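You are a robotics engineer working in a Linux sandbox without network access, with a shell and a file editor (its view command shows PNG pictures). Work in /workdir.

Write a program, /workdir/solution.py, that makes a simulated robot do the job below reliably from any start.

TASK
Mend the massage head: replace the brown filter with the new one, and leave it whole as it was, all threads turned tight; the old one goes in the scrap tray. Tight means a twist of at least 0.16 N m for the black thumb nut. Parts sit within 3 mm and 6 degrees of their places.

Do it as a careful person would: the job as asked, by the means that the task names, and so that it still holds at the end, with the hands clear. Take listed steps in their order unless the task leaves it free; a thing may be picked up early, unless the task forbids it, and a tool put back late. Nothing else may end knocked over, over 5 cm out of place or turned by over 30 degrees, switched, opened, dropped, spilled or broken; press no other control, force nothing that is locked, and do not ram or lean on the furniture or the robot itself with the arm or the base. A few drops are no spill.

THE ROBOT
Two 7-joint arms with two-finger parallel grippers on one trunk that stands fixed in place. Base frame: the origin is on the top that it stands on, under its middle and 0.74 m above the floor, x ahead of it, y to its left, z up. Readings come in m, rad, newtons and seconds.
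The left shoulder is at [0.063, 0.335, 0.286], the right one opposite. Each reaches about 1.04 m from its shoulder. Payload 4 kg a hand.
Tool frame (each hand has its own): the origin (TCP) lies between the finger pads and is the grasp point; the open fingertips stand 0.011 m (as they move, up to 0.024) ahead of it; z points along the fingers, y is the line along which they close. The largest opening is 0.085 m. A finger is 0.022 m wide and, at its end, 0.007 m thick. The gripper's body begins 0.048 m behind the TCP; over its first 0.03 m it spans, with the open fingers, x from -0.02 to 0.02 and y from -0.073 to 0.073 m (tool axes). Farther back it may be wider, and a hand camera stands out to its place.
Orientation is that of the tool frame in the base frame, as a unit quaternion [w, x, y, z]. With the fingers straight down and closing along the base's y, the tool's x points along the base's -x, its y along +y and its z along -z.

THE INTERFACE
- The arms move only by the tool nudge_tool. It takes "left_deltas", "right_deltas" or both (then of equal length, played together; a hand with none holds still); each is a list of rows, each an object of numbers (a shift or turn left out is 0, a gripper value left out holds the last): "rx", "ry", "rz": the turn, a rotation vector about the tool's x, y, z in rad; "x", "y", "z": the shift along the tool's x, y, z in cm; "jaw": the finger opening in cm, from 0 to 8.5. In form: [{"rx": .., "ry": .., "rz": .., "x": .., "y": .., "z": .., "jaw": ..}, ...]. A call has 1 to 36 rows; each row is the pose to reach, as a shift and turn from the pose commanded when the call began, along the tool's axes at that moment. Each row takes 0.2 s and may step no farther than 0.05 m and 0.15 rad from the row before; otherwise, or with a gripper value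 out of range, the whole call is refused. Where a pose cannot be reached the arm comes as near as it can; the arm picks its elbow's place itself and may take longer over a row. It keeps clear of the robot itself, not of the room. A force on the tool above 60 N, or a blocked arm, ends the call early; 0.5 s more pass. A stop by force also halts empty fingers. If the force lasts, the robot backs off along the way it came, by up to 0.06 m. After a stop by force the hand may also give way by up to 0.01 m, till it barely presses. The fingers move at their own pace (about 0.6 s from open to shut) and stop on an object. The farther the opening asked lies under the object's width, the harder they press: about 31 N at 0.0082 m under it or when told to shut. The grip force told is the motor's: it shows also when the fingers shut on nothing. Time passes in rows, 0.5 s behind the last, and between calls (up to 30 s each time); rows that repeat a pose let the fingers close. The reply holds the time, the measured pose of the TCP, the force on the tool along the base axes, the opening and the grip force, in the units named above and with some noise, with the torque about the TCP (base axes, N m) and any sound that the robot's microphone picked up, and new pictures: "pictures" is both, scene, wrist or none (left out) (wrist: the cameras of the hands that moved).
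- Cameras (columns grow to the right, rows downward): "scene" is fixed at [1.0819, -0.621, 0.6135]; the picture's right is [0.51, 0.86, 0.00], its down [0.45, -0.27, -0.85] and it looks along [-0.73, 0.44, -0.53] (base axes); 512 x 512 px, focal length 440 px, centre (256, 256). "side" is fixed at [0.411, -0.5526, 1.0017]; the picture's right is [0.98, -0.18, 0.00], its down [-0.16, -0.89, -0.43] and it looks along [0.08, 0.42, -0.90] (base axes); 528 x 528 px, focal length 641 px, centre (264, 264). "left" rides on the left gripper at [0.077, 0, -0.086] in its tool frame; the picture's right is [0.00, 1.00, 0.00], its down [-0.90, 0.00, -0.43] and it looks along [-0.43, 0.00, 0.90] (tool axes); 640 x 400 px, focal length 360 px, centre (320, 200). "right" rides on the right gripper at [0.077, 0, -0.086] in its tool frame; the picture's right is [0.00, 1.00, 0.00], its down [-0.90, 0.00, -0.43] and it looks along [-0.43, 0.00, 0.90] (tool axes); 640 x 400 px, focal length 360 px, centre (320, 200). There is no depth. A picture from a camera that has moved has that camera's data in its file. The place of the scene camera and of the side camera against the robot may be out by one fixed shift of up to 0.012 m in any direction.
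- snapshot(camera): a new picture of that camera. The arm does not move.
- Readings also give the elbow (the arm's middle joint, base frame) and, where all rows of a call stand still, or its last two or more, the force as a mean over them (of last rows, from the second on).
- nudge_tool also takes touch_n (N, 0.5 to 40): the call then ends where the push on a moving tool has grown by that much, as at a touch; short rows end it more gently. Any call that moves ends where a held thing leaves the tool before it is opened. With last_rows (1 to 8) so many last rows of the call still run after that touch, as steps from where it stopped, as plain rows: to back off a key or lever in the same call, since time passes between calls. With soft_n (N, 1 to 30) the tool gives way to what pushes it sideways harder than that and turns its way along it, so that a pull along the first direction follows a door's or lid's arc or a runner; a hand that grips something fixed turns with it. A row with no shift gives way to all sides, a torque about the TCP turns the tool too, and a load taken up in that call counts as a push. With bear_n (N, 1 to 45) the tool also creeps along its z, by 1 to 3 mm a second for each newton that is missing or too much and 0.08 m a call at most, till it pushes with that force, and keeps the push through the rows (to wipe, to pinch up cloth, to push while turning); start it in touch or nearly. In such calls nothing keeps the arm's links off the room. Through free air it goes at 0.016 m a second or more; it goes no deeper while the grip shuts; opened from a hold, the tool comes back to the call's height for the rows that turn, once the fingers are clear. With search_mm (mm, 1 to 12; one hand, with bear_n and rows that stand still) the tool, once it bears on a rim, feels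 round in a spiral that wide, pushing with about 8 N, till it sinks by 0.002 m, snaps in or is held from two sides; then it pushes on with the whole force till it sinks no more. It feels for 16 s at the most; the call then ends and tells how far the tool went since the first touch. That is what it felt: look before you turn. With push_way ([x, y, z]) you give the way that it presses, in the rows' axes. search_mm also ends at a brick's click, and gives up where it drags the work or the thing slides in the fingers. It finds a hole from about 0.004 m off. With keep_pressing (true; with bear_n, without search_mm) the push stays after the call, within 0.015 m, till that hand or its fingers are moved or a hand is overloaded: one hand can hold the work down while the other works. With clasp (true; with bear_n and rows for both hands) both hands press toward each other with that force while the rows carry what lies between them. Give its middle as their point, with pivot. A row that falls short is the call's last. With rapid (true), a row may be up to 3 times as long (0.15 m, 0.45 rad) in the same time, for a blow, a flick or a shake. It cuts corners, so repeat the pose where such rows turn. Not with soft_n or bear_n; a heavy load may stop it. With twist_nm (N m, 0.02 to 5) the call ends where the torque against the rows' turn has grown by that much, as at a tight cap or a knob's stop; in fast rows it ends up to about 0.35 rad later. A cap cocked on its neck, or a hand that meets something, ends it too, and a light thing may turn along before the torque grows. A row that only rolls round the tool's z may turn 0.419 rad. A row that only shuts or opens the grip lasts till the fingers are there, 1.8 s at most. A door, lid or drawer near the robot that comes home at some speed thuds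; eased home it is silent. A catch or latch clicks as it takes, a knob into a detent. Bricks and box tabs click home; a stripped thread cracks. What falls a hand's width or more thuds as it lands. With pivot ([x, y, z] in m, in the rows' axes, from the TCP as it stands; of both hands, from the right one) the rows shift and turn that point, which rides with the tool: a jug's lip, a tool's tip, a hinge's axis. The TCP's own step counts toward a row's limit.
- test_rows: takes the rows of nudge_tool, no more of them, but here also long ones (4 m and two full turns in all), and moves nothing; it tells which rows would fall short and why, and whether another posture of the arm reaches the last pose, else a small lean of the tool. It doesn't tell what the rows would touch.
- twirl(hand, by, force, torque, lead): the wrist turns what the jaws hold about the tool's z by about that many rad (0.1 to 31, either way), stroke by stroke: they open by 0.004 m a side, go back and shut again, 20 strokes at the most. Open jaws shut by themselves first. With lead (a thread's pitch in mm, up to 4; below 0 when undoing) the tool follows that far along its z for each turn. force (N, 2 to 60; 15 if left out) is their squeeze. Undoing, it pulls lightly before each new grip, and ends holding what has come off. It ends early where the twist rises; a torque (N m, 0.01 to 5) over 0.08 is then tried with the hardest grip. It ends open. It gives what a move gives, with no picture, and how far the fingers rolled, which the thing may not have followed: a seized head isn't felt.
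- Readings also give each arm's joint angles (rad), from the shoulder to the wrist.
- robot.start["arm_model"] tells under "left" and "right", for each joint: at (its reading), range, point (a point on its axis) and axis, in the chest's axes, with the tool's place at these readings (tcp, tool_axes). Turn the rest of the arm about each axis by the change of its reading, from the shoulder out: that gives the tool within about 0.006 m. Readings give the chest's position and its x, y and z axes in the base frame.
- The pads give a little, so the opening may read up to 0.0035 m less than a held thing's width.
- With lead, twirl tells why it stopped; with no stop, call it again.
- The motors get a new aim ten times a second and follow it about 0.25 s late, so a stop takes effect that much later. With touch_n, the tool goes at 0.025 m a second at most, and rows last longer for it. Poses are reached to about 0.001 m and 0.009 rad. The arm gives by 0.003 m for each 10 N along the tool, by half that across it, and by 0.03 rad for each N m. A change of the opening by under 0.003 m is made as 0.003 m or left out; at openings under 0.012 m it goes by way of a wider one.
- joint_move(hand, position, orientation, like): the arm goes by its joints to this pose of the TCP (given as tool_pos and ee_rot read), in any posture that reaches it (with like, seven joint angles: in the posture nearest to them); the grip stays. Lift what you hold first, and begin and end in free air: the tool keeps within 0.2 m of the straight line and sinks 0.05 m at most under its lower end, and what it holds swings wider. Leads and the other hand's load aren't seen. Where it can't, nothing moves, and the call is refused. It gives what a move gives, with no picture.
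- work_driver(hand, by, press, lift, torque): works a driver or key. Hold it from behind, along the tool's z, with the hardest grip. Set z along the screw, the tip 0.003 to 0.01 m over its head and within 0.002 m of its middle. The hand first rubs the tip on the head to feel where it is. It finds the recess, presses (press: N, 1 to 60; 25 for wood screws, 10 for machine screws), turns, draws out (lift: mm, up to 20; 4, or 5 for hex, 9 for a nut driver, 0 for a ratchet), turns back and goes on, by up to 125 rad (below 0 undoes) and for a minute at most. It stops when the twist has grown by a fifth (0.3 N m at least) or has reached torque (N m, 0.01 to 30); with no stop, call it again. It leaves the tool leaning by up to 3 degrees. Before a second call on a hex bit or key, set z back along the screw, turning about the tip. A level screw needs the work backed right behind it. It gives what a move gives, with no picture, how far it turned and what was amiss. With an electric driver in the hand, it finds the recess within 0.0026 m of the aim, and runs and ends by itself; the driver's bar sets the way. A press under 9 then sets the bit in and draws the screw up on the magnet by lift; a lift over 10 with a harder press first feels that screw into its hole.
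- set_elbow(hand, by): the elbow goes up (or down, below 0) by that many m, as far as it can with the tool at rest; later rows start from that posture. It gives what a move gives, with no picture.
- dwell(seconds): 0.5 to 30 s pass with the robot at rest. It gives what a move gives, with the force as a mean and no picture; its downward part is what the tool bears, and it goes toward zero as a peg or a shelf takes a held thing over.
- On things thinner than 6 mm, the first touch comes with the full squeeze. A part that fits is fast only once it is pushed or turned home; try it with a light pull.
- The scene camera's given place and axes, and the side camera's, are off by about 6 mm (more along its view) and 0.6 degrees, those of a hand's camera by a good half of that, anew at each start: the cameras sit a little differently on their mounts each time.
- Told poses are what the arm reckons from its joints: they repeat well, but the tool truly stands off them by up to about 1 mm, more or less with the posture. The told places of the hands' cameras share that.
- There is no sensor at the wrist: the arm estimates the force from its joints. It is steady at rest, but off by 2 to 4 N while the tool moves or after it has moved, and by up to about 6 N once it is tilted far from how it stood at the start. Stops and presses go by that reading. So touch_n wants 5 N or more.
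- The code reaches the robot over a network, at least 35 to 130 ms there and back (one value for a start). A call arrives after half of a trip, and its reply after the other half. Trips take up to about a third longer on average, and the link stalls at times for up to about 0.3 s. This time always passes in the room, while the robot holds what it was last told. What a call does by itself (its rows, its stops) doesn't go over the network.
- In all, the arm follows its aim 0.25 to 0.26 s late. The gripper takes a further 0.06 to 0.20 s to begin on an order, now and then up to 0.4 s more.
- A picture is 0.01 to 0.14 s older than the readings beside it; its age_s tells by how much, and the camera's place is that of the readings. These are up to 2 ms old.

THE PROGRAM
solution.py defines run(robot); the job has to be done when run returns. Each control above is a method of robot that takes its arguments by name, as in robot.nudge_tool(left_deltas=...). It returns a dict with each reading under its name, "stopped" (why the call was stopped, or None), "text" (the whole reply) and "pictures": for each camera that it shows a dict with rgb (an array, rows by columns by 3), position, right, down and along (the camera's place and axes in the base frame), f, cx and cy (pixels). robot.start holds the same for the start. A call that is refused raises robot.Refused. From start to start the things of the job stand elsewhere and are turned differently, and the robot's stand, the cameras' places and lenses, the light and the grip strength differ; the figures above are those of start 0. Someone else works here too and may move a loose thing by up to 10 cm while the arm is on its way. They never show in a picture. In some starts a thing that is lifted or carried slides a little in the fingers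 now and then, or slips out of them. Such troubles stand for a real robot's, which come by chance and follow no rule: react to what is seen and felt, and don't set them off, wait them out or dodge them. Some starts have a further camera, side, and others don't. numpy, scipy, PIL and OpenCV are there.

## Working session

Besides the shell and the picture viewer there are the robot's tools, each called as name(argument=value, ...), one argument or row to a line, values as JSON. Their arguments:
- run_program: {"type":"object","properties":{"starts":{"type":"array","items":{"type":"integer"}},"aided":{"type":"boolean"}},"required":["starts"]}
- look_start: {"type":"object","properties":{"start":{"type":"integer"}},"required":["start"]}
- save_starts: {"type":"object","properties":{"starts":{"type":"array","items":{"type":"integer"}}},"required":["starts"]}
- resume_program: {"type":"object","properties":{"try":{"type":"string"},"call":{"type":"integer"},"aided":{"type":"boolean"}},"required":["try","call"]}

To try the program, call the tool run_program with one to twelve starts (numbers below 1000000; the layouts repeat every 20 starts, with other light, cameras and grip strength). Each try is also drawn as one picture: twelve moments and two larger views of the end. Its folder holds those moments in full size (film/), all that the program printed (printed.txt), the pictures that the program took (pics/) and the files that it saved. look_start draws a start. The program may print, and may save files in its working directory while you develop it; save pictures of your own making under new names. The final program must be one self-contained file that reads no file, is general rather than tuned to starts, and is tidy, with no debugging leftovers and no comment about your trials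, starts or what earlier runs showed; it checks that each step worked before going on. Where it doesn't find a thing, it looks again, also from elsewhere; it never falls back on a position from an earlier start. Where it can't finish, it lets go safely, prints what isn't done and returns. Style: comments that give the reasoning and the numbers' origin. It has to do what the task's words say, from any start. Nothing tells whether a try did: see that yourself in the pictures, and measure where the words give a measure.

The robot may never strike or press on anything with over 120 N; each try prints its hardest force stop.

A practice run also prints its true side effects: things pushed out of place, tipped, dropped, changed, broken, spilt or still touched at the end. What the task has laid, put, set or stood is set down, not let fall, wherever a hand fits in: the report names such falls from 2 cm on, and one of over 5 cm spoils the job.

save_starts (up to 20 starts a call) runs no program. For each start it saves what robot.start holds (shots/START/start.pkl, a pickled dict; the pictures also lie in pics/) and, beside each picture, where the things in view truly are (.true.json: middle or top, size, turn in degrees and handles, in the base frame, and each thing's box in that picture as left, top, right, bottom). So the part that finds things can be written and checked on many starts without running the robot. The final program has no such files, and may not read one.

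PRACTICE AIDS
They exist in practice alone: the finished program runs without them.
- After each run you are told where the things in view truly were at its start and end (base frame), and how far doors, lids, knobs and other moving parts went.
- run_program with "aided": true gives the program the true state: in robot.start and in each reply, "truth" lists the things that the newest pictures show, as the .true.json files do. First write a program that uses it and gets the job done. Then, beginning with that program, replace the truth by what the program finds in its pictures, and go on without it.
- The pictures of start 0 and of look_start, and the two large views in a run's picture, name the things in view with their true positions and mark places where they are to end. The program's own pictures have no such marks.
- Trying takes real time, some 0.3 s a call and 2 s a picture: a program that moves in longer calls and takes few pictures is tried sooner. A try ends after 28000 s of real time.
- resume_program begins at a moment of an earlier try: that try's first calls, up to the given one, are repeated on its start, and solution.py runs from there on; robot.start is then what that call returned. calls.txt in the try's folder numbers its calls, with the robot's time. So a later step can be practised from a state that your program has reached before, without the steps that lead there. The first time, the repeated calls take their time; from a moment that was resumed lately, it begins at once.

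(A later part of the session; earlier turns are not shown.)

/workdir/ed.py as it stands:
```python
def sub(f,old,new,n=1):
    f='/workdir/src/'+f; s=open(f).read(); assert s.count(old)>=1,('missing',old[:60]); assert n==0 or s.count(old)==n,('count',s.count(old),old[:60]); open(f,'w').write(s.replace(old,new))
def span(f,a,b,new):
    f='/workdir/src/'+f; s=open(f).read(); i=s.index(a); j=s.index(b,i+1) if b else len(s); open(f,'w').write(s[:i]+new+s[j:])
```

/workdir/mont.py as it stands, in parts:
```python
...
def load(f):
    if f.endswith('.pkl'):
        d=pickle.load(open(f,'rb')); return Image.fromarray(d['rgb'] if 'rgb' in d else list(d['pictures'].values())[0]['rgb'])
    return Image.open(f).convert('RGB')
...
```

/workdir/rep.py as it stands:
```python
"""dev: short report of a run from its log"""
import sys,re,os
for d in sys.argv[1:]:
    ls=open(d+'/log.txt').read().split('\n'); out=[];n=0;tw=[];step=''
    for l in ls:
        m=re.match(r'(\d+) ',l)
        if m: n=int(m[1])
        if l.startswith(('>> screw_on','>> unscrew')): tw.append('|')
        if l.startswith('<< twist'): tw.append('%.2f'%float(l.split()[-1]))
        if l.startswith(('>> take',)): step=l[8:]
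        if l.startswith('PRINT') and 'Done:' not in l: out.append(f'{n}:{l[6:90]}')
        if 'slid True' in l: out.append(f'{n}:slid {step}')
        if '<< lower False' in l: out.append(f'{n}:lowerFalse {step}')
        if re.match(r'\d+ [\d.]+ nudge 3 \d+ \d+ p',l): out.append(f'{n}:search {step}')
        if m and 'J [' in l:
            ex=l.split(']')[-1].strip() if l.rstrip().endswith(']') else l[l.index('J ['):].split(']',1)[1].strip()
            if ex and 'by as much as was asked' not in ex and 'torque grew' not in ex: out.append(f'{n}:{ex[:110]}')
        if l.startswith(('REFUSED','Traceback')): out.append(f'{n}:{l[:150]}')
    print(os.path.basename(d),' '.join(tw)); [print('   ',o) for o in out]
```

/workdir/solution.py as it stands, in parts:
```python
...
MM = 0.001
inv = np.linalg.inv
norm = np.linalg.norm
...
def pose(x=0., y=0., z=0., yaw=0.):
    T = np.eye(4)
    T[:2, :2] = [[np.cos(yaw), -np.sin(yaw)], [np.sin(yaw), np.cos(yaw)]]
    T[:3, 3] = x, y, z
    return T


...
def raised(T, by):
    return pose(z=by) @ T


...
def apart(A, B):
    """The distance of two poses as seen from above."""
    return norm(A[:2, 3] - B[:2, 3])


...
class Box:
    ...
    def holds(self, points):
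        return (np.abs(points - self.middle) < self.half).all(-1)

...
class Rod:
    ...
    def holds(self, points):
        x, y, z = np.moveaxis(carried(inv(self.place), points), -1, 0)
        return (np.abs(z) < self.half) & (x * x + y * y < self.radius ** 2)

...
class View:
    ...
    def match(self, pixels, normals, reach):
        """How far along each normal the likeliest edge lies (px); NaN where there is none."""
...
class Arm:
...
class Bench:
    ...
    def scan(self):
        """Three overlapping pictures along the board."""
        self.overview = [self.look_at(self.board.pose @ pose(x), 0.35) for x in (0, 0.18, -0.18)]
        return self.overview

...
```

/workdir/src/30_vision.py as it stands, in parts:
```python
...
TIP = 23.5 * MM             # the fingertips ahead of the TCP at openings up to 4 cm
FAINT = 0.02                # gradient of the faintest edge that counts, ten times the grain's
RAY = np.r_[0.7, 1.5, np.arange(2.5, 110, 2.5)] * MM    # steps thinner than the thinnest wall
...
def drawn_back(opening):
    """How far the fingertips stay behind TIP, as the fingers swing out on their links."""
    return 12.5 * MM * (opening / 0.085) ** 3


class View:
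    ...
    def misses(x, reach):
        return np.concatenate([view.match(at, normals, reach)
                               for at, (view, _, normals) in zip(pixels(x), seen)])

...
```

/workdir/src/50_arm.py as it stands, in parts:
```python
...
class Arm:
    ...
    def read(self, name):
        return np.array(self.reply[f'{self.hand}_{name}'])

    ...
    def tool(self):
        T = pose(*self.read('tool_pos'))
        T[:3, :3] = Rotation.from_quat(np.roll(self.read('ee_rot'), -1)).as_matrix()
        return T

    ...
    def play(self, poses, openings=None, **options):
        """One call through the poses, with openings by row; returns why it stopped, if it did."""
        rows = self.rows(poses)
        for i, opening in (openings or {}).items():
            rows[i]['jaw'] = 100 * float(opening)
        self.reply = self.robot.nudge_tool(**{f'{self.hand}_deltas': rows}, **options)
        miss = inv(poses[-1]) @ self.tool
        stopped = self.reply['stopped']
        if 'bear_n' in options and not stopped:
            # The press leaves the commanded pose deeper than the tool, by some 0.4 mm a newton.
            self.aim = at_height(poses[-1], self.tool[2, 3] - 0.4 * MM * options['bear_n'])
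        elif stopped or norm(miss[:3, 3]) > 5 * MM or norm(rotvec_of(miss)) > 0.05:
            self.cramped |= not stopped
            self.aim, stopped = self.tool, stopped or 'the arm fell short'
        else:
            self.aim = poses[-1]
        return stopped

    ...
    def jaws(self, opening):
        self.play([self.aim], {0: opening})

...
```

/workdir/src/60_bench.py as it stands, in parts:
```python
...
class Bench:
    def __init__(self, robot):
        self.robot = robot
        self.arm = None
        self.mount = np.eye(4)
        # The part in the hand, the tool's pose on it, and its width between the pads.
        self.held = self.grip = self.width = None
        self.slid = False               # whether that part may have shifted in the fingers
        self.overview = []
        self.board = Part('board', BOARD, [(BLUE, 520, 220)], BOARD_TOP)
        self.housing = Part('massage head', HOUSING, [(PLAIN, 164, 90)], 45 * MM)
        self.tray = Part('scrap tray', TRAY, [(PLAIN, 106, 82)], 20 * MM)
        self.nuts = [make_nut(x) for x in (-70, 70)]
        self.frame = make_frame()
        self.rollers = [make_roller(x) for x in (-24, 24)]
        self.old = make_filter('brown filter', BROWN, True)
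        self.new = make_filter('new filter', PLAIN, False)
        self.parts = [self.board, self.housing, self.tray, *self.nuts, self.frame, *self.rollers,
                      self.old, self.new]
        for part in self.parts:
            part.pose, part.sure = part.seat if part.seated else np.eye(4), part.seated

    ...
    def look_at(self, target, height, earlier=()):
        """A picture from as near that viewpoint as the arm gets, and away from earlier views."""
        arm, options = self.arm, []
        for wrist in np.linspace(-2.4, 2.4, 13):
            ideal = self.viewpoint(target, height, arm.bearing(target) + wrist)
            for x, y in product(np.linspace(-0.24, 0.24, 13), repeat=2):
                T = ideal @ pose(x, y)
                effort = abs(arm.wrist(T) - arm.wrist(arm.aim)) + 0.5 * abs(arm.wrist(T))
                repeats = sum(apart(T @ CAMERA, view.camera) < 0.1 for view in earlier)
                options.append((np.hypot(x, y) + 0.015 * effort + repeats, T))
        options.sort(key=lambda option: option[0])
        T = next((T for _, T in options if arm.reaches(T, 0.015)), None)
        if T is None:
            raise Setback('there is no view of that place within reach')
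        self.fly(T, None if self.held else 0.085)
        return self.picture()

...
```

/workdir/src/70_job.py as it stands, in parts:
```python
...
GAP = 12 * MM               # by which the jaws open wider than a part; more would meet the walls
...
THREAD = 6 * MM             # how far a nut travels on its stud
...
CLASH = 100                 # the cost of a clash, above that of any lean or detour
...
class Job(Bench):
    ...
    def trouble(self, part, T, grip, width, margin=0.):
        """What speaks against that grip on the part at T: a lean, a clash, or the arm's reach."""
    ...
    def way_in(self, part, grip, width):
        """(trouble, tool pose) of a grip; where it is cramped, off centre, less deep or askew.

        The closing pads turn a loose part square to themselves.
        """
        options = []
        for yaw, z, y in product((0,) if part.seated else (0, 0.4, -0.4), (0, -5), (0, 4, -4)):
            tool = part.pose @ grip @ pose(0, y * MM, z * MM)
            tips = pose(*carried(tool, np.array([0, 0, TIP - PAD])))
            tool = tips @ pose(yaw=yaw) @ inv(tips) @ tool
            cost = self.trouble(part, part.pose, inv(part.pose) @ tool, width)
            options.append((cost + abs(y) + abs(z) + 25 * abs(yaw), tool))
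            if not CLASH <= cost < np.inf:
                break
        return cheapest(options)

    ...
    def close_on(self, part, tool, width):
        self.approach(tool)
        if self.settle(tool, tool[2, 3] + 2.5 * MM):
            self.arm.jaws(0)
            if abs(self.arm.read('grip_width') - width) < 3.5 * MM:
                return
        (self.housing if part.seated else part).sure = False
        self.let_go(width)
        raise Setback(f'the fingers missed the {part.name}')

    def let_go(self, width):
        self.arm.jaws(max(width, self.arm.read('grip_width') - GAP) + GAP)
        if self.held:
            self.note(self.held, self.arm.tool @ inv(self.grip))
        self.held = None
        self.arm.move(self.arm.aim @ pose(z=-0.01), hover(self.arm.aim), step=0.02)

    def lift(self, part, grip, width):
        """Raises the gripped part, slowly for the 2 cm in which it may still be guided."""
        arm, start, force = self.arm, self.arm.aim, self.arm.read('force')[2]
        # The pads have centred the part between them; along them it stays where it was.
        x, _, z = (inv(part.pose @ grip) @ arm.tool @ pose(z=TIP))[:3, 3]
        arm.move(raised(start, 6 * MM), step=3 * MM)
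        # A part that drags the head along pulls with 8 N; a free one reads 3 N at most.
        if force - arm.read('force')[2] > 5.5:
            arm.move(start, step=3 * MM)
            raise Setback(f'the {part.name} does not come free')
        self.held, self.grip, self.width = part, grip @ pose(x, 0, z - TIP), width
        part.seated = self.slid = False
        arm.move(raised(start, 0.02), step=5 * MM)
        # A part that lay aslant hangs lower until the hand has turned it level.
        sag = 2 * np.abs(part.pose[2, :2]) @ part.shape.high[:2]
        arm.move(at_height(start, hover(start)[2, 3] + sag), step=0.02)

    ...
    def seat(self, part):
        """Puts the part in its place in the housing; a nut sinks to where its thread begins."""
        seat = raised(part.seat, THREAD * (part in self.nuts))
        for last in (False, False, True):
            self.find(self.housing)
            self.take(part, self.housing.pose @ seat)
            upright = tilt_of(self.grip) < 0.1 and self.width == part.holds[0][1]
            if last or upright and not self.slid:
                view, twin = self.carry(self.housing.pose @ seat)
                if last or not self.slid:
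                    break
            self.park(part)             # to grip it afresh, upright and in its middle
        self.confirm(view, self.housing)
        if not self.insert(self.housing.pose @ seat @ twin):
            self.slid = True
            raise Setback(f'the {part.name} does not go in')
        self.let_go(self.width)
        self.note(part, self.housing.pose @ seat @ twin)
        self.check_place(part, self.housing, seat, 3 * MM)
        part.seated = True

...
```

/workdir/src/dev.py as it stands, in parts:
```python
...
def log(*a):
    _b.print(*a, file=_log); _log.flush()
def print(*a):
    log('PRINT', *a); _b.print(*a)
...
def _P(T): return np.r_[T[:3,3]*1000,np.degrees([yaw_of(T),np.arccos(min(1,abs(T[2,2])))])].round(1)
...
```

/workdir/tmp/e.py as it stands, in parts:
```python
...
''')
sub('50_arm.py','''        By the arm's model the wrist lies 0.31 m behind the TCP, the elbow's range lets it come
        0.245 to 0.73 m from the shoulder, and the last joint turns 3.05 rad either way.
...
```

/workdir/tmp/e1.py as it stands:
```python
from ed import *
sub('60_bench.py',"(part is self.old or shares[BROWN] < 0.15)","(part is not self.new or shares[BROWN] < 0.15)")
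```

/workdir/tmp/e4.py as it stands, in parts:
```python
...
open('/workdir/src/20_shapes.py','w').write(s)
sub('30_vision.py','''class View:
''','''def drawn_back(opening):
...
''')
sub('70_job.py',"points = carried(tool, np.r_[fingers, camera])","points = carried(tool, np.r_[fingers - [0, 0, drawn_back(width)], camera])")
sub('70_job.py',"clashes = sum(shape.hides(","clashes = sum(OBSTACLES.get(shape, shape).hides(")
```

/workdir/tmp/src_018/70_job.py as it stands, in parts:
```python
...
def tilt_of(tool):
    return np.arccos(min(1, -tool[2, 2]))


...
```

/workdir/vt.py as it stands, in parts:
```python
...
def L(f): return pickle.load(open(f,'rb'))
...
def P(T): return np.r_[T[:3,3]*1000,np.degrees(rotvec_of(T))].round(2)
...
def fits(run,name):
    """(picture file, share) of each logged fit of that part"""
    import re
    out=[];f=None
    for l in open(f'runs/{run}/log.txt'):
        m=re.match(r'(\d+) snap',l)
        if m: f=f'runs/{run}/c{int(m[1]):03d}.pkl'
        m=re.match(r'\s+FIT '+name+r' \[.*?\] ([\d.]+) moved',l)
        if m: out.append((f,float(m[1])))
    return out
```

```bash
cd /workdir && cat > tmp/e5.py <<'E'
from ed import *
sub('60_bench.py','''        self.overview = []
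''','''        self.misses = []                # tool poses that have failed since the last good grip
        self.overview = []
''')
sub('70_job.py','''            cost = self.trouble(part, part.pose, inv(part.pose) @ tool, width)
''','''            repeats = sum(apart(tool, miss) < 3 * MM and abs(tool[:, 1] @ miss[:, 1]) > 0.98
                          for miss in self.misses if not part.seated)
            cost = self.trouble(part, part.pose, inv(part.pose) @ tool, width) + CLASH * repeats
''')
sub('70_job.py','''            if abs(self.arm.read('grip_width') - width) < 3.5 * MM:
                return
''','''            if abs(self.arm.read('grip_width') - width) < 3.5 * MM:
                self.misses.clear()
                return
        self.misses.append(tool)
''')
sub('70_job.py','''            upright = tilt_of(self.grip) < 0.1 and self.width == part.holds[0][1]
            if last or upright and not self.slid:
''','''            proper = (tilt_of(self.grip) < 0.1 and self.width == width
                      and norm(self.grip[:2, 3]) < norm(place[:2, 3]) + 5 * MM)
            if last or proper and not self.slid:
''')
sub('70_job.py','''        seat = raised(part.seat, THREAD * (part in self.nuts))
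''','''        seat = raised(part.seat, THREAD * (part in self.nuts))
        place, width, _ = part.holds[0]
''')
sub('70_job.py','''        self.arm.jaws(max(width, self.arm.read('grip_width') - GAP) + GAP)
''','''        self.arm.jaws(max(width + GAP, self.arm.read('grip_width')))
''')
sub('50_arm.py',"rows[i]['jaw'] = 100 * float(opening)","rows[i]['jaw'] = 100 * float(min(opening, WIDEST))")
sub('30_vision.py',"FAINT = 0.02 ","WIDEST = 0.085              # the jaws' largest opening\nFAINT = 0.02 ")
sub('30_vision.py',"(opening / 0.085)","(opening / WIDEST)")
sub('60_bench.py',"None if self.held else 0.085","None if self.held else WIDEST")
E
./py tmp/e5.py; python3 -c "print(100*0.085<=8.5)"; grep -n "0\.085" src/[1-7]0*.py; awk 'length>100{print FILENAME":"FNR": "$0}' src/[1-7]0_*.py
cat > src/force.py <<'E'

def _force():
    """dev: the first pick of each parked roller uses the end hold or an off-centre one"""
    bg=Job.best_grip; done=set()
    def f(self,part,goal):
        if part in self.rollers and not part.seated and part not in done and apart(part.pose,part.spot)<.01 and not (_KEEP(self)):
            done.add(part); holds=part.holds; part.holds=(holds[3 if len(done)==1 else 1],)
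            try: r=bg(self,part,goal); log('PRINT forced',r[1],_P(r[0]),self.way_in(part,*r)[0]); return r
            finally: part.holds=holds
        return bg(self,part,goal)
    Job.best_grip=f
_KEEP=lambda J: abs(J.housing.pose[0,3]-.301)<.004 and abs(J.housing.pose[1,3]+.115)<.006
_force()
E
cat src/[1-7]0_*.py src/dev.py src/force.py > solution.py; python3 -m py_compile solution.py
```

```text
True
src/30_vision.py:6:WIDEST = 0.085              # the jaws' largest opening
```

run_program(
  starts=[129,109,106,124,116,101],
  aided=true,
)

```text
start 129: the program ran to its end; ended at 839 s after 349 calls; force stops 0; side effects: none; picture: runs/037_start129/film.png
truly, at the start (base frame, m): massage head middle [0.288, -0.114, 0.043], turned 85.0 degrees; new filter middle [0.266, -0.264, 0.019], turned -124.0 degrees; green roller middle [0.299, -0.139, 0.055], turned 85.0 degrees; green roller middle [0.303, -0.091, 0.055], turned 85.0 degrees; grey sealing frame middle [0.301, -0.115, 0.069], turned 85.0 degrees; black thumb nut middle [0.295, -0.185, 0.075], turned 85.0 degrees; black thumb nut middle [0.307, -0.045, 0.075], turned 85.0 degrees; brown filter middle [0.301, -0.115, 0.027], turned 85.0 degrees; scrap tray top [0.222, 0.046, 0.012], turned 89.0 degrees; scrap tray middle [0.222, 0.046, 0.019], turned 89.0 degrees; service board middle [0.264, -0.145, 0.004], turned 89.0 degrees
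truly, at the end (base frame, m): massage head middle [0.287, -0.113, 0.043], turned 85.0 degrees; new filter middle [0.3, -0.115, 0.027], turned -94.0 degrees; green roller middle [0.299, -0.138, 0.054], turned 85.0 degrees; green roller middle [0.302, -0.09, 0.054], turned 85.0 degrees; grey sealing frame middle [0.301, -0.113, 0.069], turned 85.0 degrees; black thumb nut middle [0.295, -0.184, 0.075], turned -172.0 degrees; black thumb nut middle [0.306, -0.045, 0.075], turned -111.0 degrees; brown filter middle [0.224, 0.046, 0.023], turned 89.0 degrees; scrap tray top [0.222, 0.046, 0.012], turned 89.0 degrees; service board middle [0.264, -0.145, 0.004], turned 89.0 degrees; scrap tray middle [0.222, 0.046, 0.019], turned 89.0 degrees
Done: the new filter is in, both nuts are tight and the old filter is in the tray.

start 109: the program ran to its end; ended at 882 s after 362 calls; force stops 0; side effects: none; picture: runs/037_start109/film.png
truly, at the start (base frame, m): massage head middle [0.288, -0.114, 0.043], turned 85.0 degrees; new filter middle [0.266, -0.264, 0.019], turned -124.0 degrees; green roller middle [0.299, -0.139, 0.055], turned 85.0 degrees; green roller middle [0.303, -0.091, 0.055], turned 85.0 degrees; grey sealing frame middle [0.301, -0.115, 0.069], turned 85.0 degrees; black thumb nut middle [0.295, -0.185, 0.075], turned 85.0 degrees; black thumb nut middle [0.307, -0.045, 0.075], turned 85.0 degrees; brown filter middle [0.301, -0.115, 0.027], turned 85.0 degrees; scrap tray top [0.222, 0.046, 0.012], turned 89.0 degrees; service board middle [0.264, -0.145, 0.004], turned 89.0 degrees; scrap tray middle [0.222, 0.046, 0.019], turned 89.0 degrees
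truly, at the end (base frame, m): massage head middle [0.289, -0.114, 0.043], turned 85.0 degrees; new filter middle [0.302, -0.115, 0.027], turned 85.0 degrees; green roller middle [0.3, -0.139, 0.054], turned 84.0 degrees; green roller middle [0.304, -0.091, 0.054], turned 84.0 degrees; grey sealing frame middle [0.302, -0.115, 0.069], turned 84.0 degrees; black thumb nut middle [0.295, -0.185, 0.075], turned 121.0 degrees; black thumb nut middle [0.308, -0.045, 0.075], turned -108.0 degrees; brown filter middle [0.224, 0.046, 0.023], turned 89.0 degrees; scrap tray top [0.223, 0.046, 0.012], turned 89.0 degrees; service board middle [0.264, -0.145, 0.004], turned 89.0 degrees; scrap tray middle [0.223, 0.046, 0.019], turned 89.0 degrees
Setback: the thumb nut has not come loose.
Done: the new filter is in, both nuts are tight and the old filter is in the tray.

start 106: the program ran to its end; ended at 880 s after 403 calls; force stops 0; side effects: none; picture: runs/037_start106/film.png
truly, at the start (base frame, m): massage head middle [0.387, -0.208, 0.043], turned 11.0 degrees; new filter middle [0.142, -0.124, 0.019], turned 168.0 degrees; green roller middle [0.366, -0.225, 0.055], turned 11.0 degrees; green roller middle [0.413, -0.216, 0.055], turned 11.0 degrees; grey sealing frame middle [0.389, -0.221, 0.069], turned 11.0 degrees; black thumb nut middle [0.321, -0.234, 0.075], turned 11.0 degrees; black thumb nut middle [0.458, -0.207, 0.075], turned 11.0 degrees; brown filter middle [0.389, -0.221, 0.027], turned 11.0 degrees; scrap tray top [0.59, -0.145, 0.012], turned 0.0 degrees; scrap tray middle [0.59, -0.145, 0.019], turned 0.0 degrees; service leaflet middle [0.506, 0.256, 0.133], turned -1.0 degrees; service board middle [0.4,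 -0.19, 0.004], turned 0.0 degrees
truly, at the end (base frame, m): massage head middle [0.386, -0.207, 0.043], turned 11.0 degrees; new filter middle [0.388, -0.221, 0.027], turned 10.0 degrees; green roller middle [0.365, -0.224, 0.054], turned 11.0 degrees; green roller middle [0.411, -0.215, 0.054], turned 11.0 degrees; grey sealing frame middle [0.389, -0.22, 0.069], turned 10.0 degrees; black thumb nut middle [0.319, -0.233, 0.075], turned 78.0 degrees; black thumb nut middle [0.457, -0.207, 0.075], turned 139.0 degrees; brown filter middle [0.591, -0.144, 0.023], turned -1.0 degrees; scrap tray top [0.591, -0.145, 0.012], turned 0.0 degrees; service board middle [0.4, -0.19, 0.004], turned 0.0 degrees; scrap tray middle [0.591, -0.145, 0.019], turned 0.0 degrees; service leaflet middle [0.506, 0.256, 0.133], turned -1.0 degrees
Done: the new filter is in, both nuts are tight and the old filter is in the tray.

start 124: the program ran to its end; ended at 901 s after 397 calls; force stops 0; side effects: none; picture: runs/037_start124/film.png
truly, at the start (base frame, m): massage head middle [0.261, -0.1, 0.043], turned 83.0 degrees; new filter middle [0.172, -0.337, 0.019], turned 90.0 degrees; green roller middle [0.271, -0.125, 0.055], turned 83.0 degrees; green roller middle [0.277, -0.077, 0.055], turned 83.0 degrees; grey sealing frame middle [0.274, -0.101, 0.069], turned 83.0 degrees; black thumb nut middle [0.265, -0.171, 0.075], turned 83.0 degrees; black thumb nut middle [0.283, -0.032, 0.075], turned 83.0 degrees; brown filter middle [0.274, -0.101, 0.027], turned 83.0 degrees; scrap tray top [0.195, 0.09, 0.012], turned 90.0 degrees; service board middle [0.24, -0.1, 0.004], turned 90.0 degrees; scrap tray middle [0.195, 0.09, 0.019],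 turned 90.0 degrees
truly, at the end (base frame, m): massage head middle [0.261, -0.097, 0.043], turned 83.0 degrees; new filter middle [0.274, -0.099, 0.027], turned 83.0 degrees; green roller middle [0.271, -0.122, 0.054], turned 83.0 degrees; green roller middle [0.276, -0.075, 0.054], turned 83.0 degrees; grey sealing frame middle [0.274, -0.099, 0.069], turned 83.0 degrees; black thumb nut middle [0.266, -0.168, 0.075], turned -166.0 degrees; black thumb nut middle [0.283, -0.029, 0.075], turned -169.0 degrees; brown filter middle [0.197, 0.089, 0.023], turned 90.0 degrees; scrap tray top [0.195, 0.09, 0.012], turned 90.0 degrees; service board middle [0.24, -0.1, 0.004], turned 90.0 degrees; scrap tray middle [0.195, 0.09, 0.019], turned 90.0 degrees
Done: the new filter is in, both nuts are tight and the old filter is in the tray.

start 116: the program ran to its end; ended at 891 s after 402 calls; force stops 0; side effects: none; picture: runs/037_start116/film.png
truly, at the start (base frame, m): massage head middle [0.51, -0.235, 0.043], turned -9.0 degrees; new filter middle [0.359, -0.228, 0.019], turned -52.0 degrees; green roller middle [0.485, -0.244, 0.055], turned -9.0 degrees; green roller middle [0.532, -0.251, 0.055], turned -9.0 degrees; grey sealing frame middle [0.508, -0.248, 0.069], turned -9.0 degrees; black thumb nut middle [0.439, -0.237, 0.075], turned -9.0 degrees; black thumb nut middle [0.578, -0.258, 0.075], turned -9.0 degrees; brown filter middle [0.508, -0.248, 0.027], turned -9.0 degrees; scrap tray top [0.717, -0.175, 0.012], turned 4.0 degrees; service leaflet middle [0.529, 0.268, 0.133], turned 6.0 degrees; service board middle [0.531, -0.234, 0.004], turned 4.0 degrees
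truly, at the end (base frame, m): massage head middle [0.509, -0.236, 0.043], turned -8.0 degrees; new filter middle [0.508, -0.249, 0.027], turned 172.0 degrees; green roller middle [0.484, -0.246, 0.054], turned -9.0 degrees; green roller middle [0.531, -0.253, 0.054], turned -8.0 degrees; grey sealing frame middle [0.507, -0.249, 0.069], turned -8.0 degrees; black thumb nut middle [0.438, -0.239, 0.075], turned 72.0 degrees; black thumb nut middle [0.577, -0.259, 0.075], turned 126.0 degrees; brown filter middle [0.718, -0.176, 0.023], turned -175.0 degrees; scrap tray top [0.718, -0.175, 0.012], turned 4.0 degrees; service board middle [0.531, -0.234, 0.004], turned 4.0 degrees; scrap tray middle [0.718, -0.175, 0.019], turned 4.0 degrees; service leaflet middle [0.529, 0.268, 0.133], turned 6.0 degrees
Setback: stopped in row 10 (right hand): the held thing left the tool; the commanded pose is now the measured one.
Done: the new filter is in, both nuts are tight and the old filter is in the tray.

start 101: the program ran to its end; ended at 910 s after 412 calls; force stops 0; side effects: none; picture: runs/037_start101/film.png
truly, at the start (base frame, m): massage head middle [0.472, -0.22, 0.043], turned 8.0 degrees; new filter middle [0.264, -0.237, 0.019], turned 69.0 degrees; green roller middle [0.45, -0.236, 0.055], turned 8.0 degrees; green roller middle [0.498, -0.23, 0.055], turned 8.0 degrees; grey sealing frame middle [0.474, -0.233, 0.069], turned 8.0 degrees; black thumb nut middle [0.405, -0.242, 0.075], turned 8.0 degrees; black thumb nut middle [0.544, -0.223, 0.075], turned 8.0 degrees; brown filter middle [0.474, -0.233, 0.027], turned 8.0 degrees; scrap tray top [0.645, -0.159, 0.012], turned 0.0 degrees; service board middle [0.456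, -0.205, 0.004], turned 0.0 degrees; service leaflet middle [0.459, 0.264, 0.133], turned 0.0 degrees; scrap tray middle [0.645, -0.159, 0.019], turned 0.0 degrees
truly, at the end (base frame, m): massage head middle [0.472, -0.22, 0.043], turned 8.0 degrees; new filter middle [0.474, -0.232, 0.027], turned 8.0 degrees; green roller middle [0.449, -0.238, 0.054], turned 8.0 degrees; green roller middle [0.497, -0.23, 0.054], turned 8.0 degrees; grey sealing frame middle [0.474, -0.232, 0.069], turned 8.0 degrees; black thumb nut middle [0.404, -0.242, 0.075], turned -179.0 degrees; black thumb nut middle [0.543, -0.223, 0.075], turned 140.0 degrees; brown filter middle [0.646, -0.156, 0.023], turned 1.0 degrees; scrap tray top [0.646, -0.159, 0.012], turned 0.0 degrees; service board middle [0.456, -0.205, 0.004], turned 0.0 degrees; scrap tray middle [0.646, -0.159, 0.019], turned 0.0 degrees; service leaflet middle [0.459, 0.264, 0.133], turned 0.0 degrees
Done: the new filter is in, both nuts are tight and the old filter is in the tray.
```

```bash
cd /workdir && ./py rep.py runs/037* | cut -c1-150
cat > tmp/mk.py <<'E'
from vt import *
import re
ls=open('runs/037_start129/log.txt').read().split('\n'); k=0
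for l in ls:
    if l.startswith('>> seat roller'): k+=1
    m=re.match(r'(\d+) snap',l)
    if m and k==2: break
w=L(f'runs/037_start129/c{int(m[1]):03d}.pkl')['world']
W=dict(mount=w['mount'].tolist(),parts=[(n,T.round(6).tolist(),bool(a),bool(b)) for n,T,a,b in w['parts']])
for n,T,a,b in w['parts']: print(n,P(T),a,b,file=sys.stderr)
print('_W=',repr(W))
print('''
def _choose(self):
    self.arm=Arm(self.robot,'left'); self.mount=np.array(_W['mount'])
    for p,(n,T,a,b) in zip(self.parts,_W['parts']):
        p.pose,p.seated,p.sure=np.array(T),a,b
        if p.holds and not a and p is not self.old: p.spot=p.pose
    self.rollers[1].sure=False; self.scan()
Job.choose_arm=_choose
_st=Job.steps; Job.steps=lambda self:_st(self)[9:10]
''')
E
(cat src/[1-7]0_*.py src/dev.py; ./py tmp/mk.py) > solution.py; python3 -m py_compile solution.py
```

```text
037_start101 | 0.00 | 0.06 | 0.04 0.17 0.29 0.29 | 0.02 0.04 0.42 0.45
    183:slid new filter
    185:slid new filter
    208:forced 0.069 [-0.  -0.  21.8 -0.   0. ] 1.4901161193847656e-07
    242:forced 0.028 [ 0.  24.  15.5 90.   0. ] 1.4901161193847656e-07
037_start106 | -0.03 | 0.00 | 0.00 0.05 0.56 0.44 | 0.02 0.37 0.35
    167:slid new filter
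    190:forced 0.069 [ 0.   0.  21.8  0.   0. ] 1.4901161193847656e-07
    215:slid roller
    217:slid roller
    238:forced 0.028 [-0.  24.  15.5 90.   0. ] 0.0
037_start109 | 0.01 | -0.20 | 0.02 | -0.08 0.05 0.46 0.63 | 0.07 -0.07 -0.04 0.18 0.54 0.46
    60:Setback: the thumb nut has not come loose.
037_start116 | 0.01 | 0.01 | 0.03 -0.02 0.21 0.14 0.31 0.41 | 0.00 0.22 0.26 0.50
    47:slid thumb nut
    167:stopped in row 10 (right hand): the held thing left the tool; the commanded pose is now the measured one
    167:Setback: stopped in row 10 (right hand): the held thing left the tool; the commanded
    190:forced 0.069 [  0.   -0.   21.8 180.    0. ] 0.0
    224:forced 0.028 [-0.  24.  15.5 90.   0. ] 0.0
037_start124 | 0.17 | -0.07 | 0.05 0.30 0.27 | 0.02 0.21 0.11 0.10 0.25 0.30
    190:forced 0.069 [ -0.   -0.   21.8 180.    0. ] 1.4901161193847656e-07
    224:forced 0.028 [  0.   24.   15.5 -90.    0. ] 0.0
037_start129 | 0.02 | -0.01 | 0.03 0.23 0.43 0.38 | 0.11 0.01 0.47 0.41board [ 267.16 -142.3     0.      0.      0.     88.78] False True
massage head [ 301.12 -115.73    8.      0.      0.     85.11] False True
scrap tray [222.84  45.14   8.     0.     0.    88.7 ] False True
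thumb nut [ 349.23 -232.19    8.     -0.      0.     88.58] False True
thumb nut [220.37 -45.31   8.     0.     0.   148.91] False True
frame [  91.78 -151.28   -0.     -0.     -0.     88.68] False True
roller [ 300.05 -139.89   54.5     0.     -0.     85.59] True True
roller [327.93  72.55  22.     0.     0.    88.64] False True
brown filter [223.31  45.22  12.     0.     0.    88.37] False True
new filter [ 300.95 -115.83   16.     -0.      0.     85.45] True True
```

resume_program(
  try="036_start129",
  call=199,
  aided=true,
)

```text
start 129: the program ran to its end; ended at 597 s after 66 calls; force stops 0; side effects: none; picture: runs/038_start129/film.png
truly, at the start (base frame, m): massage head middle [0.288, -0.114, 0.043], turned 85.0 degrees; new filter middle [0.266, -0.264, 0.019], turned -124.0 degrees; green roller middle [0.299, -0.139, 0.055], turned 85.0 degrees; green roller middle [0.303, -0.091, 0.055], turned 85.0 degrees; grey sealing frame middle [0.301, -0.115, 0.069], turned 85.0 degrees; black thumb nut middle [0.295, -0.185, 0.075], turned 85.0 degrees; black thumb nut middle [0.307, -0.045, 0.075], turned 85.0 degrees; brown filter middle [0.301, -0.115, 0.027], turned 85.0 degrees; scrap tray top [0.222, 0.046, 0.012], turned 89.0 degrees; scrap tray middle [0.222, 0.046, 0.019], turned 89.0 degrees; service board middle [0.264, -0.145, 0.004], turned 89.0 degrees
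truly, at the end (base frame, m): massage head middle [0.287, -0.115, 0.043], turned 86.0 degrees; new filter middle [0.301, -0.117, 0.027], turned 87.0 degrees; green roller middle [0.298, -0.14, 0.054], turned 86.0 degrees; green roller middle [0.302, -0.093, 0.054], turned -94.0 degrees; grey sealing frame middle [0.091, -0.151, 0.009], turned 89.0 degrees; black thumb nut middle [0.349, -0.232, 0.018], turned -146.0 degrees; black thumb nut middle [0.221, -0.045, 0.018], turned -116.0 degrees; brown filter middle [0.224, 0.046, 0.023], turned 90.0 degrees; scrap tray top [0.221, 0.046, 0.012], turned 89.0 degrees; service board middle [0.264, -0.145, 0.004], turned 89.0 degrees; scrap tray middle [0.221, 0.046, 0.019], turned 89.0 degrees
Setback: stopped in row 2 (left hand): the held thing left the tool; the commanded pose is now the measured one.
Setback: the roller does not come free.
Done: the new filter is in, both nuts are tight and the old filter is in the tray.
```

```bash
cd /workdir && ./ll runs/038_start129 12 42 170 | grep -v "^>> [rde]\|^<< [rd]" | head -60
```

```text
13 511.8 3 p [0.2857 0.0199 0.1347] F [-1.7 1.5 1.0] Mz -0.11 w 0.0814 0.0 j7 -0.69
 FIT roller [285.2 20.4 22 -15.9 0.] 0.81 moved [0.1 -0.3 0 -0.2 0.]
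15 513.2 3 p [0.2874 0.0241 0.1347] F [-0.7 1.1 0.6] Mz -0.21 w 0.0814 0.1 j7 -0.68
16 514.3 2 p [0.2864 0.0236 0.078] F [-0.8 1.2 0.8] Mz -0.04 w 0.0814 0.1 j7 -0.7
17 516.5 8 6 p [0.287 0.0246 0.0483] F [-1.2 1.2 1.5] Mz 0.0 w 0.0814 0.0 j7 -0.7
18 518.2 1 p [0.287 0.0218 0.0517] F [-1.6 0.0 6.6] Mz -0.03 w 0.0662 25.1 j7 -0.7
19 519.9 2 p [0.2872 0.0232 0.0596] F [-0.8 0.6 7.7] Mz 0.11 w 0.0 17.5 j7 -0.69 stopped in row 2 (left hand): the held thing left the tool; the commanded pose is now the
PRINT Setback: stopped in row 2 (left hand): the held thing left the tool; the commanded pose is now the measured one.
20 521.3 1 p [0.2871 0.0234 0.06] F [-1.1 1.3 1.3] Mz -0.01 w 0.0119 0.1 j7 -0.7
21 523.5 8 p [0.2876 0.0226 0.1328] F [-0.9 1.4 1.0] Mz 0.08 w 0.0119 0.1 j7 -0.68
>> seat roller
>> take roller
22 528.0 3 p [0.2855 0.02 0.1326] F [-0.9 1.3 1.5] Mz 0.09 w 0.0817 0.0 j7 -0.69
 FIT roller [285.8 21.7 22 -16.1 0.] 0.79 moved [0.2 1.4 0 -0.2 0.]
24 529.4 3 p [0.2857 0.0207 0.1326] F [-1.2 0.6 1.3] Mz 0.05 w 0.0817 0.0 j7 -0.69
25 530.4 2 p [0.2854 0.021 0.0713] F [-0.9 1.6 1.5] Mz -0.06 w 0.0817 0.1 j7 -0.7
26 532.8 8 6 p [0.2858 0.0226 0.0441] F [-0.6 4.9 3.5] Mz -0.09 w 0.0817 0.1 j7 -0.7 stopped in row 8 (left hand): touch
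27 534.5 1 p [0.2855 0.0196 0.046] F [-1.8 0.0 5.7] Mz -0.11 w 0.0698 25.4 j7 -0.7
28 535.5 2 p [0.2863 0.021 0.0501] F [0.3 1.0 0.1] Mz -0.12 w 0.0698 25.3 j7 -0.7
29 536.5 2 p [0.2863 0.0214 0.0461] F [-1.4 2.0 6.3] Mz 0.07 w 0.0698 26.2 j7 -0.7
PRINT Setback: the roller does not come free.
30 538.2 1 p [0.2862 0.022 0.0462] F [-1.3 3.5 0.9] Mz 0.07 w 0.0817 0.0 j7 -0.7
31 540.9 10 p [0.2857 0.0209 0.1354] F [-0.9 1.2 1.5] Mz -0.07 w 0.0824 0.1 j7 -0.69
>> seat roller
>> take roller
32 544.3 3 p [0.2856 0.0199 0.1351] F [-1.2 1.8 1.1] Mz 0.01 w 0.0824 0.1 j7 -0.69
 FIT roller [286.3 20.8 22 -15.9 0.] 0.82 moved [0.8 -0.7 0 0.2 0.]
34 545.7 3 p [0.2874 0.0226 0.1352] F [-1.1 0.3 1.3] Mz -0.08 w 0.0824 0.1 j7 -0.69
35 546.7 2 p [0.2879 0.0235 0.0731] F [-1.6 1.3 1.5] Mz 0.03 w 0.0824 0.0 j7 -0.7
36 548.9 8 6 p [0.2875 0.0232 0.0436] F [-1.0 0.8 1.4] Mz -0.06 w 0.0824 0.2 j7 -0.7
37 550.6 1 p [0.2877 0.0241 0.0443] F [-1.6 2.6 2.1] Mz 0.02 w 0.0698 26.1 j7 -0.7
38 551.6 2 p [0.2874 0.0227 0.0499] F [-1.2 0.1 0.2] Mz 0.02 w 0.0698 25.8 j7 -0.7
39 553.6 3 p [0.2875 0.0236 0.0636] F [-0.3 1.3 0.5] Mz -0.16 w 0.0698 25.4 j7 -0.7
40 555.7 4 p [0.2871 0.0227 0.1342] F [-1.3 1.0 0.7] Mz 0.04 w 0.0698 25.8 j7 -0.69
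>> park roller
>> take roller
>> carry
41 559.5 16 p [0.3276 0.0708 0.1343] F [-0.9 0.8 0.9] Mz -0.08 w 0.0698 25.6 j7 -2.08
 FIT roller [327.9 70.2 112 88.2 0.3] 0.92 moved [-0.3 -0.3 -0 -0.3 0.]
 FIT roller [327.8 87.4 138 88.6 10.5] 0.01 moved [17 0.2 25.9 0 10.8]
<< slid False
>> lower
```

```bash
cd /workdir && cat > tmp/e6.py <<'E'
from ed import *
sub('70_job.py','''        options = []
        for yaw, z, y in product((0,) if part.seated else (0, 0.4, -0.4), (0, -5), (0, 4, -4)):
''','''        options, yaws = [], (0,) if part.seated else (0, 0.4, -0.4)
        depths = (0,) if width > 0.05 else (0, -5)      # wide open fingers are short already
        for yaw, z, y in product(yaws, depths, (0, 4, -4)):
''')
sub('70_job.py','''        arm, start, force = self.arm, self.arm.aim, self.arm.read('force')[2]
''','''        arm, start = self.arm, self.arm.aim
        force = min(arm.read('force')[2], 2)    # the reading's offset; more than that is a push
''')
E
./py tmp/e6.py; awk '/^5[5-9] |^6[0-9] /{p=1} /^7[0-9] /{p=0} p' runs/037_start109/log.txt | grep -v "T green\|T brown\|T grey\|T new\|T se\|T scrap" | sed -e 's/J \[.*, \(.*\)\]/j7 \1/' | cut -c1-150 | head -42
```

```text
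55 189.0 nudge 3 p [0.3068, -0.0444, 0.1348] F [0.0, -0.2, -1.0] Mz 0.03 w 0.038 0.0 j7 2.31
56 191.8 nudge 11 6 p [0.3073, -0.0452, 0.0941] F [-0.4, -0.7, 0.4] Mz 0.06 w 0.038 0.0 j7 2.27
57 192.8 nudge 1 p [0.3073, -0.045, 0.0938] F [-1.0, -0.9, 0.5] Mz 0.01 w 0.0261 27.8 j7 2.27
58 195.2 nudge 9 p [0.3074, -0.0449, 0.0939] F [0.5, -0.7, -0.2] Mz 0.14 w 0.0261 27.5 j7 1.8
      T black thumb nut (0.307, -0.045, 0.075) 119.0 0
>> twist_let_go
59 196.2 nudge 1 p [0.3074, -0.045, 0.0939] F [0.5, -1.0, -0.2] Mz 0.34 w 0.038 0.1 j7 1.8
60 197.0 nudge 1 p [0.3073, -0.0445, 0.1013] F [1.2, -1.6, -1.1] Mz 0.09 w 0.038 0.1 j7 1.8
<< twist_let_go -0.2
PRINT Setback: the thumb nut has not come loose.
61 198.4 nudge 4 p [0.3068, -0.0442, 0.1352] F [1.0, -1.3, -0.3] Mz 0.08 w 0.038 0.1 j7 1.82
>> unscrew thumb nut
62 200.4 nudge 7 p [0.3073, -0.0447, 0.1355] F [0.5, -0.6, -1.5] Mz 0.17 w 0.038 0.0 j7 2.33
63 snap left
   FIT massage head [ 301.6 -114.2    8.    85.2    0. ] 0.77 moved [ 0.2 -0.2  0.  -0.   0. ] cpu 0.6
   FIT massage head [ 301.6 -114.2    8.    85.2    0. ] 0.77 moved [0. 0. 0. 0. 0.] cpu 0.13
   FIT massage head [ 301.6 -114.2    8.    85.2    0. ] 0.77 moved [0. 0. 0. 0. 0.] cpu 0.13
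   FIT thumb nut [307.4 -44.8  65.   85.2   0. ] 0.9 moved [-0.4 -0.   0.   0.   0. ] cpu 0.01
64 202.7 nudge 3 p [0.3075, -0.0439, 0.1351] F [0.2, -0.4, -1.6] Mz 0.25 w 0.038 0.0 j7 2.33
65 205.5 nudge 11 6 p [0.3074, -0.0447, 0.0943] F [0.0, -0.4, 0.0] Mz 0.25 w 0.038 0.1 j7 2.29
66 206.5 nudge 1 p [0.3072, -0.0449, 0.0946] F [-0.4, -1.1, 0.3] Mz 0.2 w 0.0255 27.7 j7 2.29
67 208.9 nudge 9 p [0.3072, -0.045, 0.0947] F [0.8, -0.9, 0.6] Mz 0.12 w 0.0255 28.0 j7 1.8
      T black thumb nut (0.307, -0.045, 0.075) 153.0 0
>> twist_let_go
68 209.9 nudge 1 p [0.3072, -0.045, 0.0947] F [0.8, -0.8, 0.6] Mz 0.1 w 0.038 0.0 j7 1.8
69 210.7 nudge 1 p [0.308, -0.0446, 0.1013] F [0.4, -1.1, -1.1] Mz -0.05 w 0.038 0.1 j7 1.81
<< twist_let_go 0.01999999999999999
```

```bash
cd /workdir && cat > ov.py <<'E'
"""dev: nut's true turn since it was set on its stud (mod 360) against the twist readings"""
import sys,re,numpy as np,pickle
rows=[]
for d in sys.argv[1:]:
    p=None;head=nut=None;placed=None;seq=None;cur='';pend=None;step=''
    for l in open(d+'/log.txt'):
        m=re.match(r'(\d+) [\d.]+ nudge (.*?) p \[(.*?)\] F \[(.*?)\] Mz (\S+)',l)
        if m: p=np.array(eval(m[3])); M=(M[-1],float(m[5])) if 'M' in dir() else (0,0)
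        m=re.match(r'\s+T (black thumb nut|massage head) \((.*?)\) (\S+)',l)
        if m:
            c=np.array(eval(m[2]))
            if 'head' in m[1]: head=float(m[3])
            elif p is not None and np.hypot(*(c-p)[:2])<.01: nut=float(m[3])
        if l.startswith('>> seat'): cur=l
        if l.startswith('>> screw_on'): step='on'
        if l.startswith('<< insert True') and 'nut' in cur: placed=nut-head; seq=[]; rows.append((d[5:],seq))
        if l.startswith('<< twist') and step=='on' and seq is not None: seq.append(((placed-(nut-head))%360,float(l.split()[-1]),*M))
pickle.dump(rows,open('tmp/ov.pkl','wb'))
fin=np.array([s[-1][:2] for _,s in rows if s]); print(len(fin)); print(sorted(fin[:,0].astype(int).tolist()))
E
./py ov.py runs/02[234]_* runs/03[347]_*
```

```text
46
[14, 14, 14, 15, 15, 15, 16, 16, 16, 16, 18, 18, 18, 18, 18, 19, 19, 19, 19, 19, 20, 20, 21, 21, 21, 21, 22, 22, 22, 22, 23, 23, 23, 24, 24, 24, 24, 24, 25, 26, 27, 28, 29, 30, 30, 33]
```

```bash
cd /workdir && cat > tmp/q.py <<'E'
import pickle,numpy as np
rows=pickle.load(open('tmp/ov.pkl','rb'))
a=np.array([x for _,s in rows for x in s]); a[:,0]=(a[:,0]+180)%360-180
for lo,hi in [(-180,-20),(-20,-8),(-8,0),(0,4),(4,7),(7,10),(10,12),(12,14),(14,16),(16,18),(18,20),(20,23),(23,26),(26,40),(40,180)]:
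    v=np.sort(a[(a[:,0]>=lo)&(a[:,0]<hi),1]); 
    if len(v): print(lo,hi,len(v),'med %.2f'%np.median(v),' '.join('%d'%round(100*x) for x in (v if len(v)<24 else np.r_[v[:5],v[-5:]])))
for d,s in rows:
    if s and (s[-1][0]<=16 or s[-1][0]>=27): print(d,[(int((x[0]+180)%360-180),round(x[1],2)) for x in s[-5:]])
E
./py tmp/q.py
```

```text
-180 -20 60 med 0.02 -8 -4 -4 -2 -2 9 11 11 12 18
-8 0 1 med 0.05 5
0 4 1 med 0.10 10
4 7 5 med 0.14 -7 10 14 17 17
7 10 7 med 0.20 15 17 18 20 21 21 29
10 12 7 med 0.26 14 19 23 26 27 28 30
12 14 16 med 0.21 1 5 14 14 15 18 19 20 22 23 28 28 29 30 31 33
14 16 23 med 0.24 -1 2 8 10 10 11 14 15 21 21 24 24 25 26 27 27 28 29 29 29 30 31 31
16 18 14 med 0.30 11 12 25 25 26 28 30 31 31 33 33 36 39 47
18 20 20 med 0.35 -6 26 26 29 30 32 33 33 34 35 36 36 36 38 39 41 42 42 43 54
20 23 19 med 0.38 3 7 18 26 28 29 36 37 38 38 38 39 40 41 41 41 42 42 55
23 26 16 med 0.42 -7 -2 19 35 37 41 41 41 42 45 46 46 47 47 49 50
26 40 14 med 0.43 -2 1 4 15 25 32 42 44 45 45 47 50 56 63
40 180 4 med 0.01 -7 -1 3 4
024_start85 [(-167, 0.02), (10, 0.23), (15, 0.31)]
024_start88 [(-164, 0.07), (-149, 0.03), (9, 0.21), (12, 0.29), (16, 0.28)]
024_start91 [(-172, 0.01), (15, 0.3), (20, 0.18), (25, 0.49), (29, 0.5)]
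024_start91 [(-169, 0.03), (24, 0.41), (27, 0.45)]
024_start93 [(34, 0.04), (-164, 0.02), (26, 0.45), (30, 0.47)]
024_start99 [(-167, 0.08), (12, 0.33), (15, 0.29)]
033_start84 [(-168, 0.01), (4, 0.14), (4, -0.07), (10, 0.26), (14, 0.24)]
033_start86 [(-162, 0.04), (10, 0.27), (14, 0.29)]
033_start92 [(-163, -0.02), (10, 0.28), (16, 0.3)]
033_start92 [(-159, 0.01), (25, 0.19), (28, 0.15), (29, 0.32), (33, 0.25)]
034_start85 [(7, 0.2), (9, 0.18), (9, 0.17), (12, 0.3), (16, 0.33)]
034_start94 [(6, 0.17), (6, 0.1), (8, 0.15), (12, 0.28), (16, 0.25)]
037_start101 [(-167, 0.04), (5, 0.17), (9, 0.29), (14, 0.29)]
037_start106 [(-171, 0.0), (12, 0.05), (26, 0.56), (30, 0.44)]
037_start109 [(-165, -0.08), (-2, 0.05), (25, 0.46), (28, 0.63)]
037_start124 [(-166, 0.05), (11, 0.3), (15, 0.27)]
```

```bash
cd /workdir && cat src/[1-7]0_*.py src/dev.py > solution.py && python3 -m py_compile solution.py && rm -rf src_039 && cp -r src src_039
```

```text
(no output)
```

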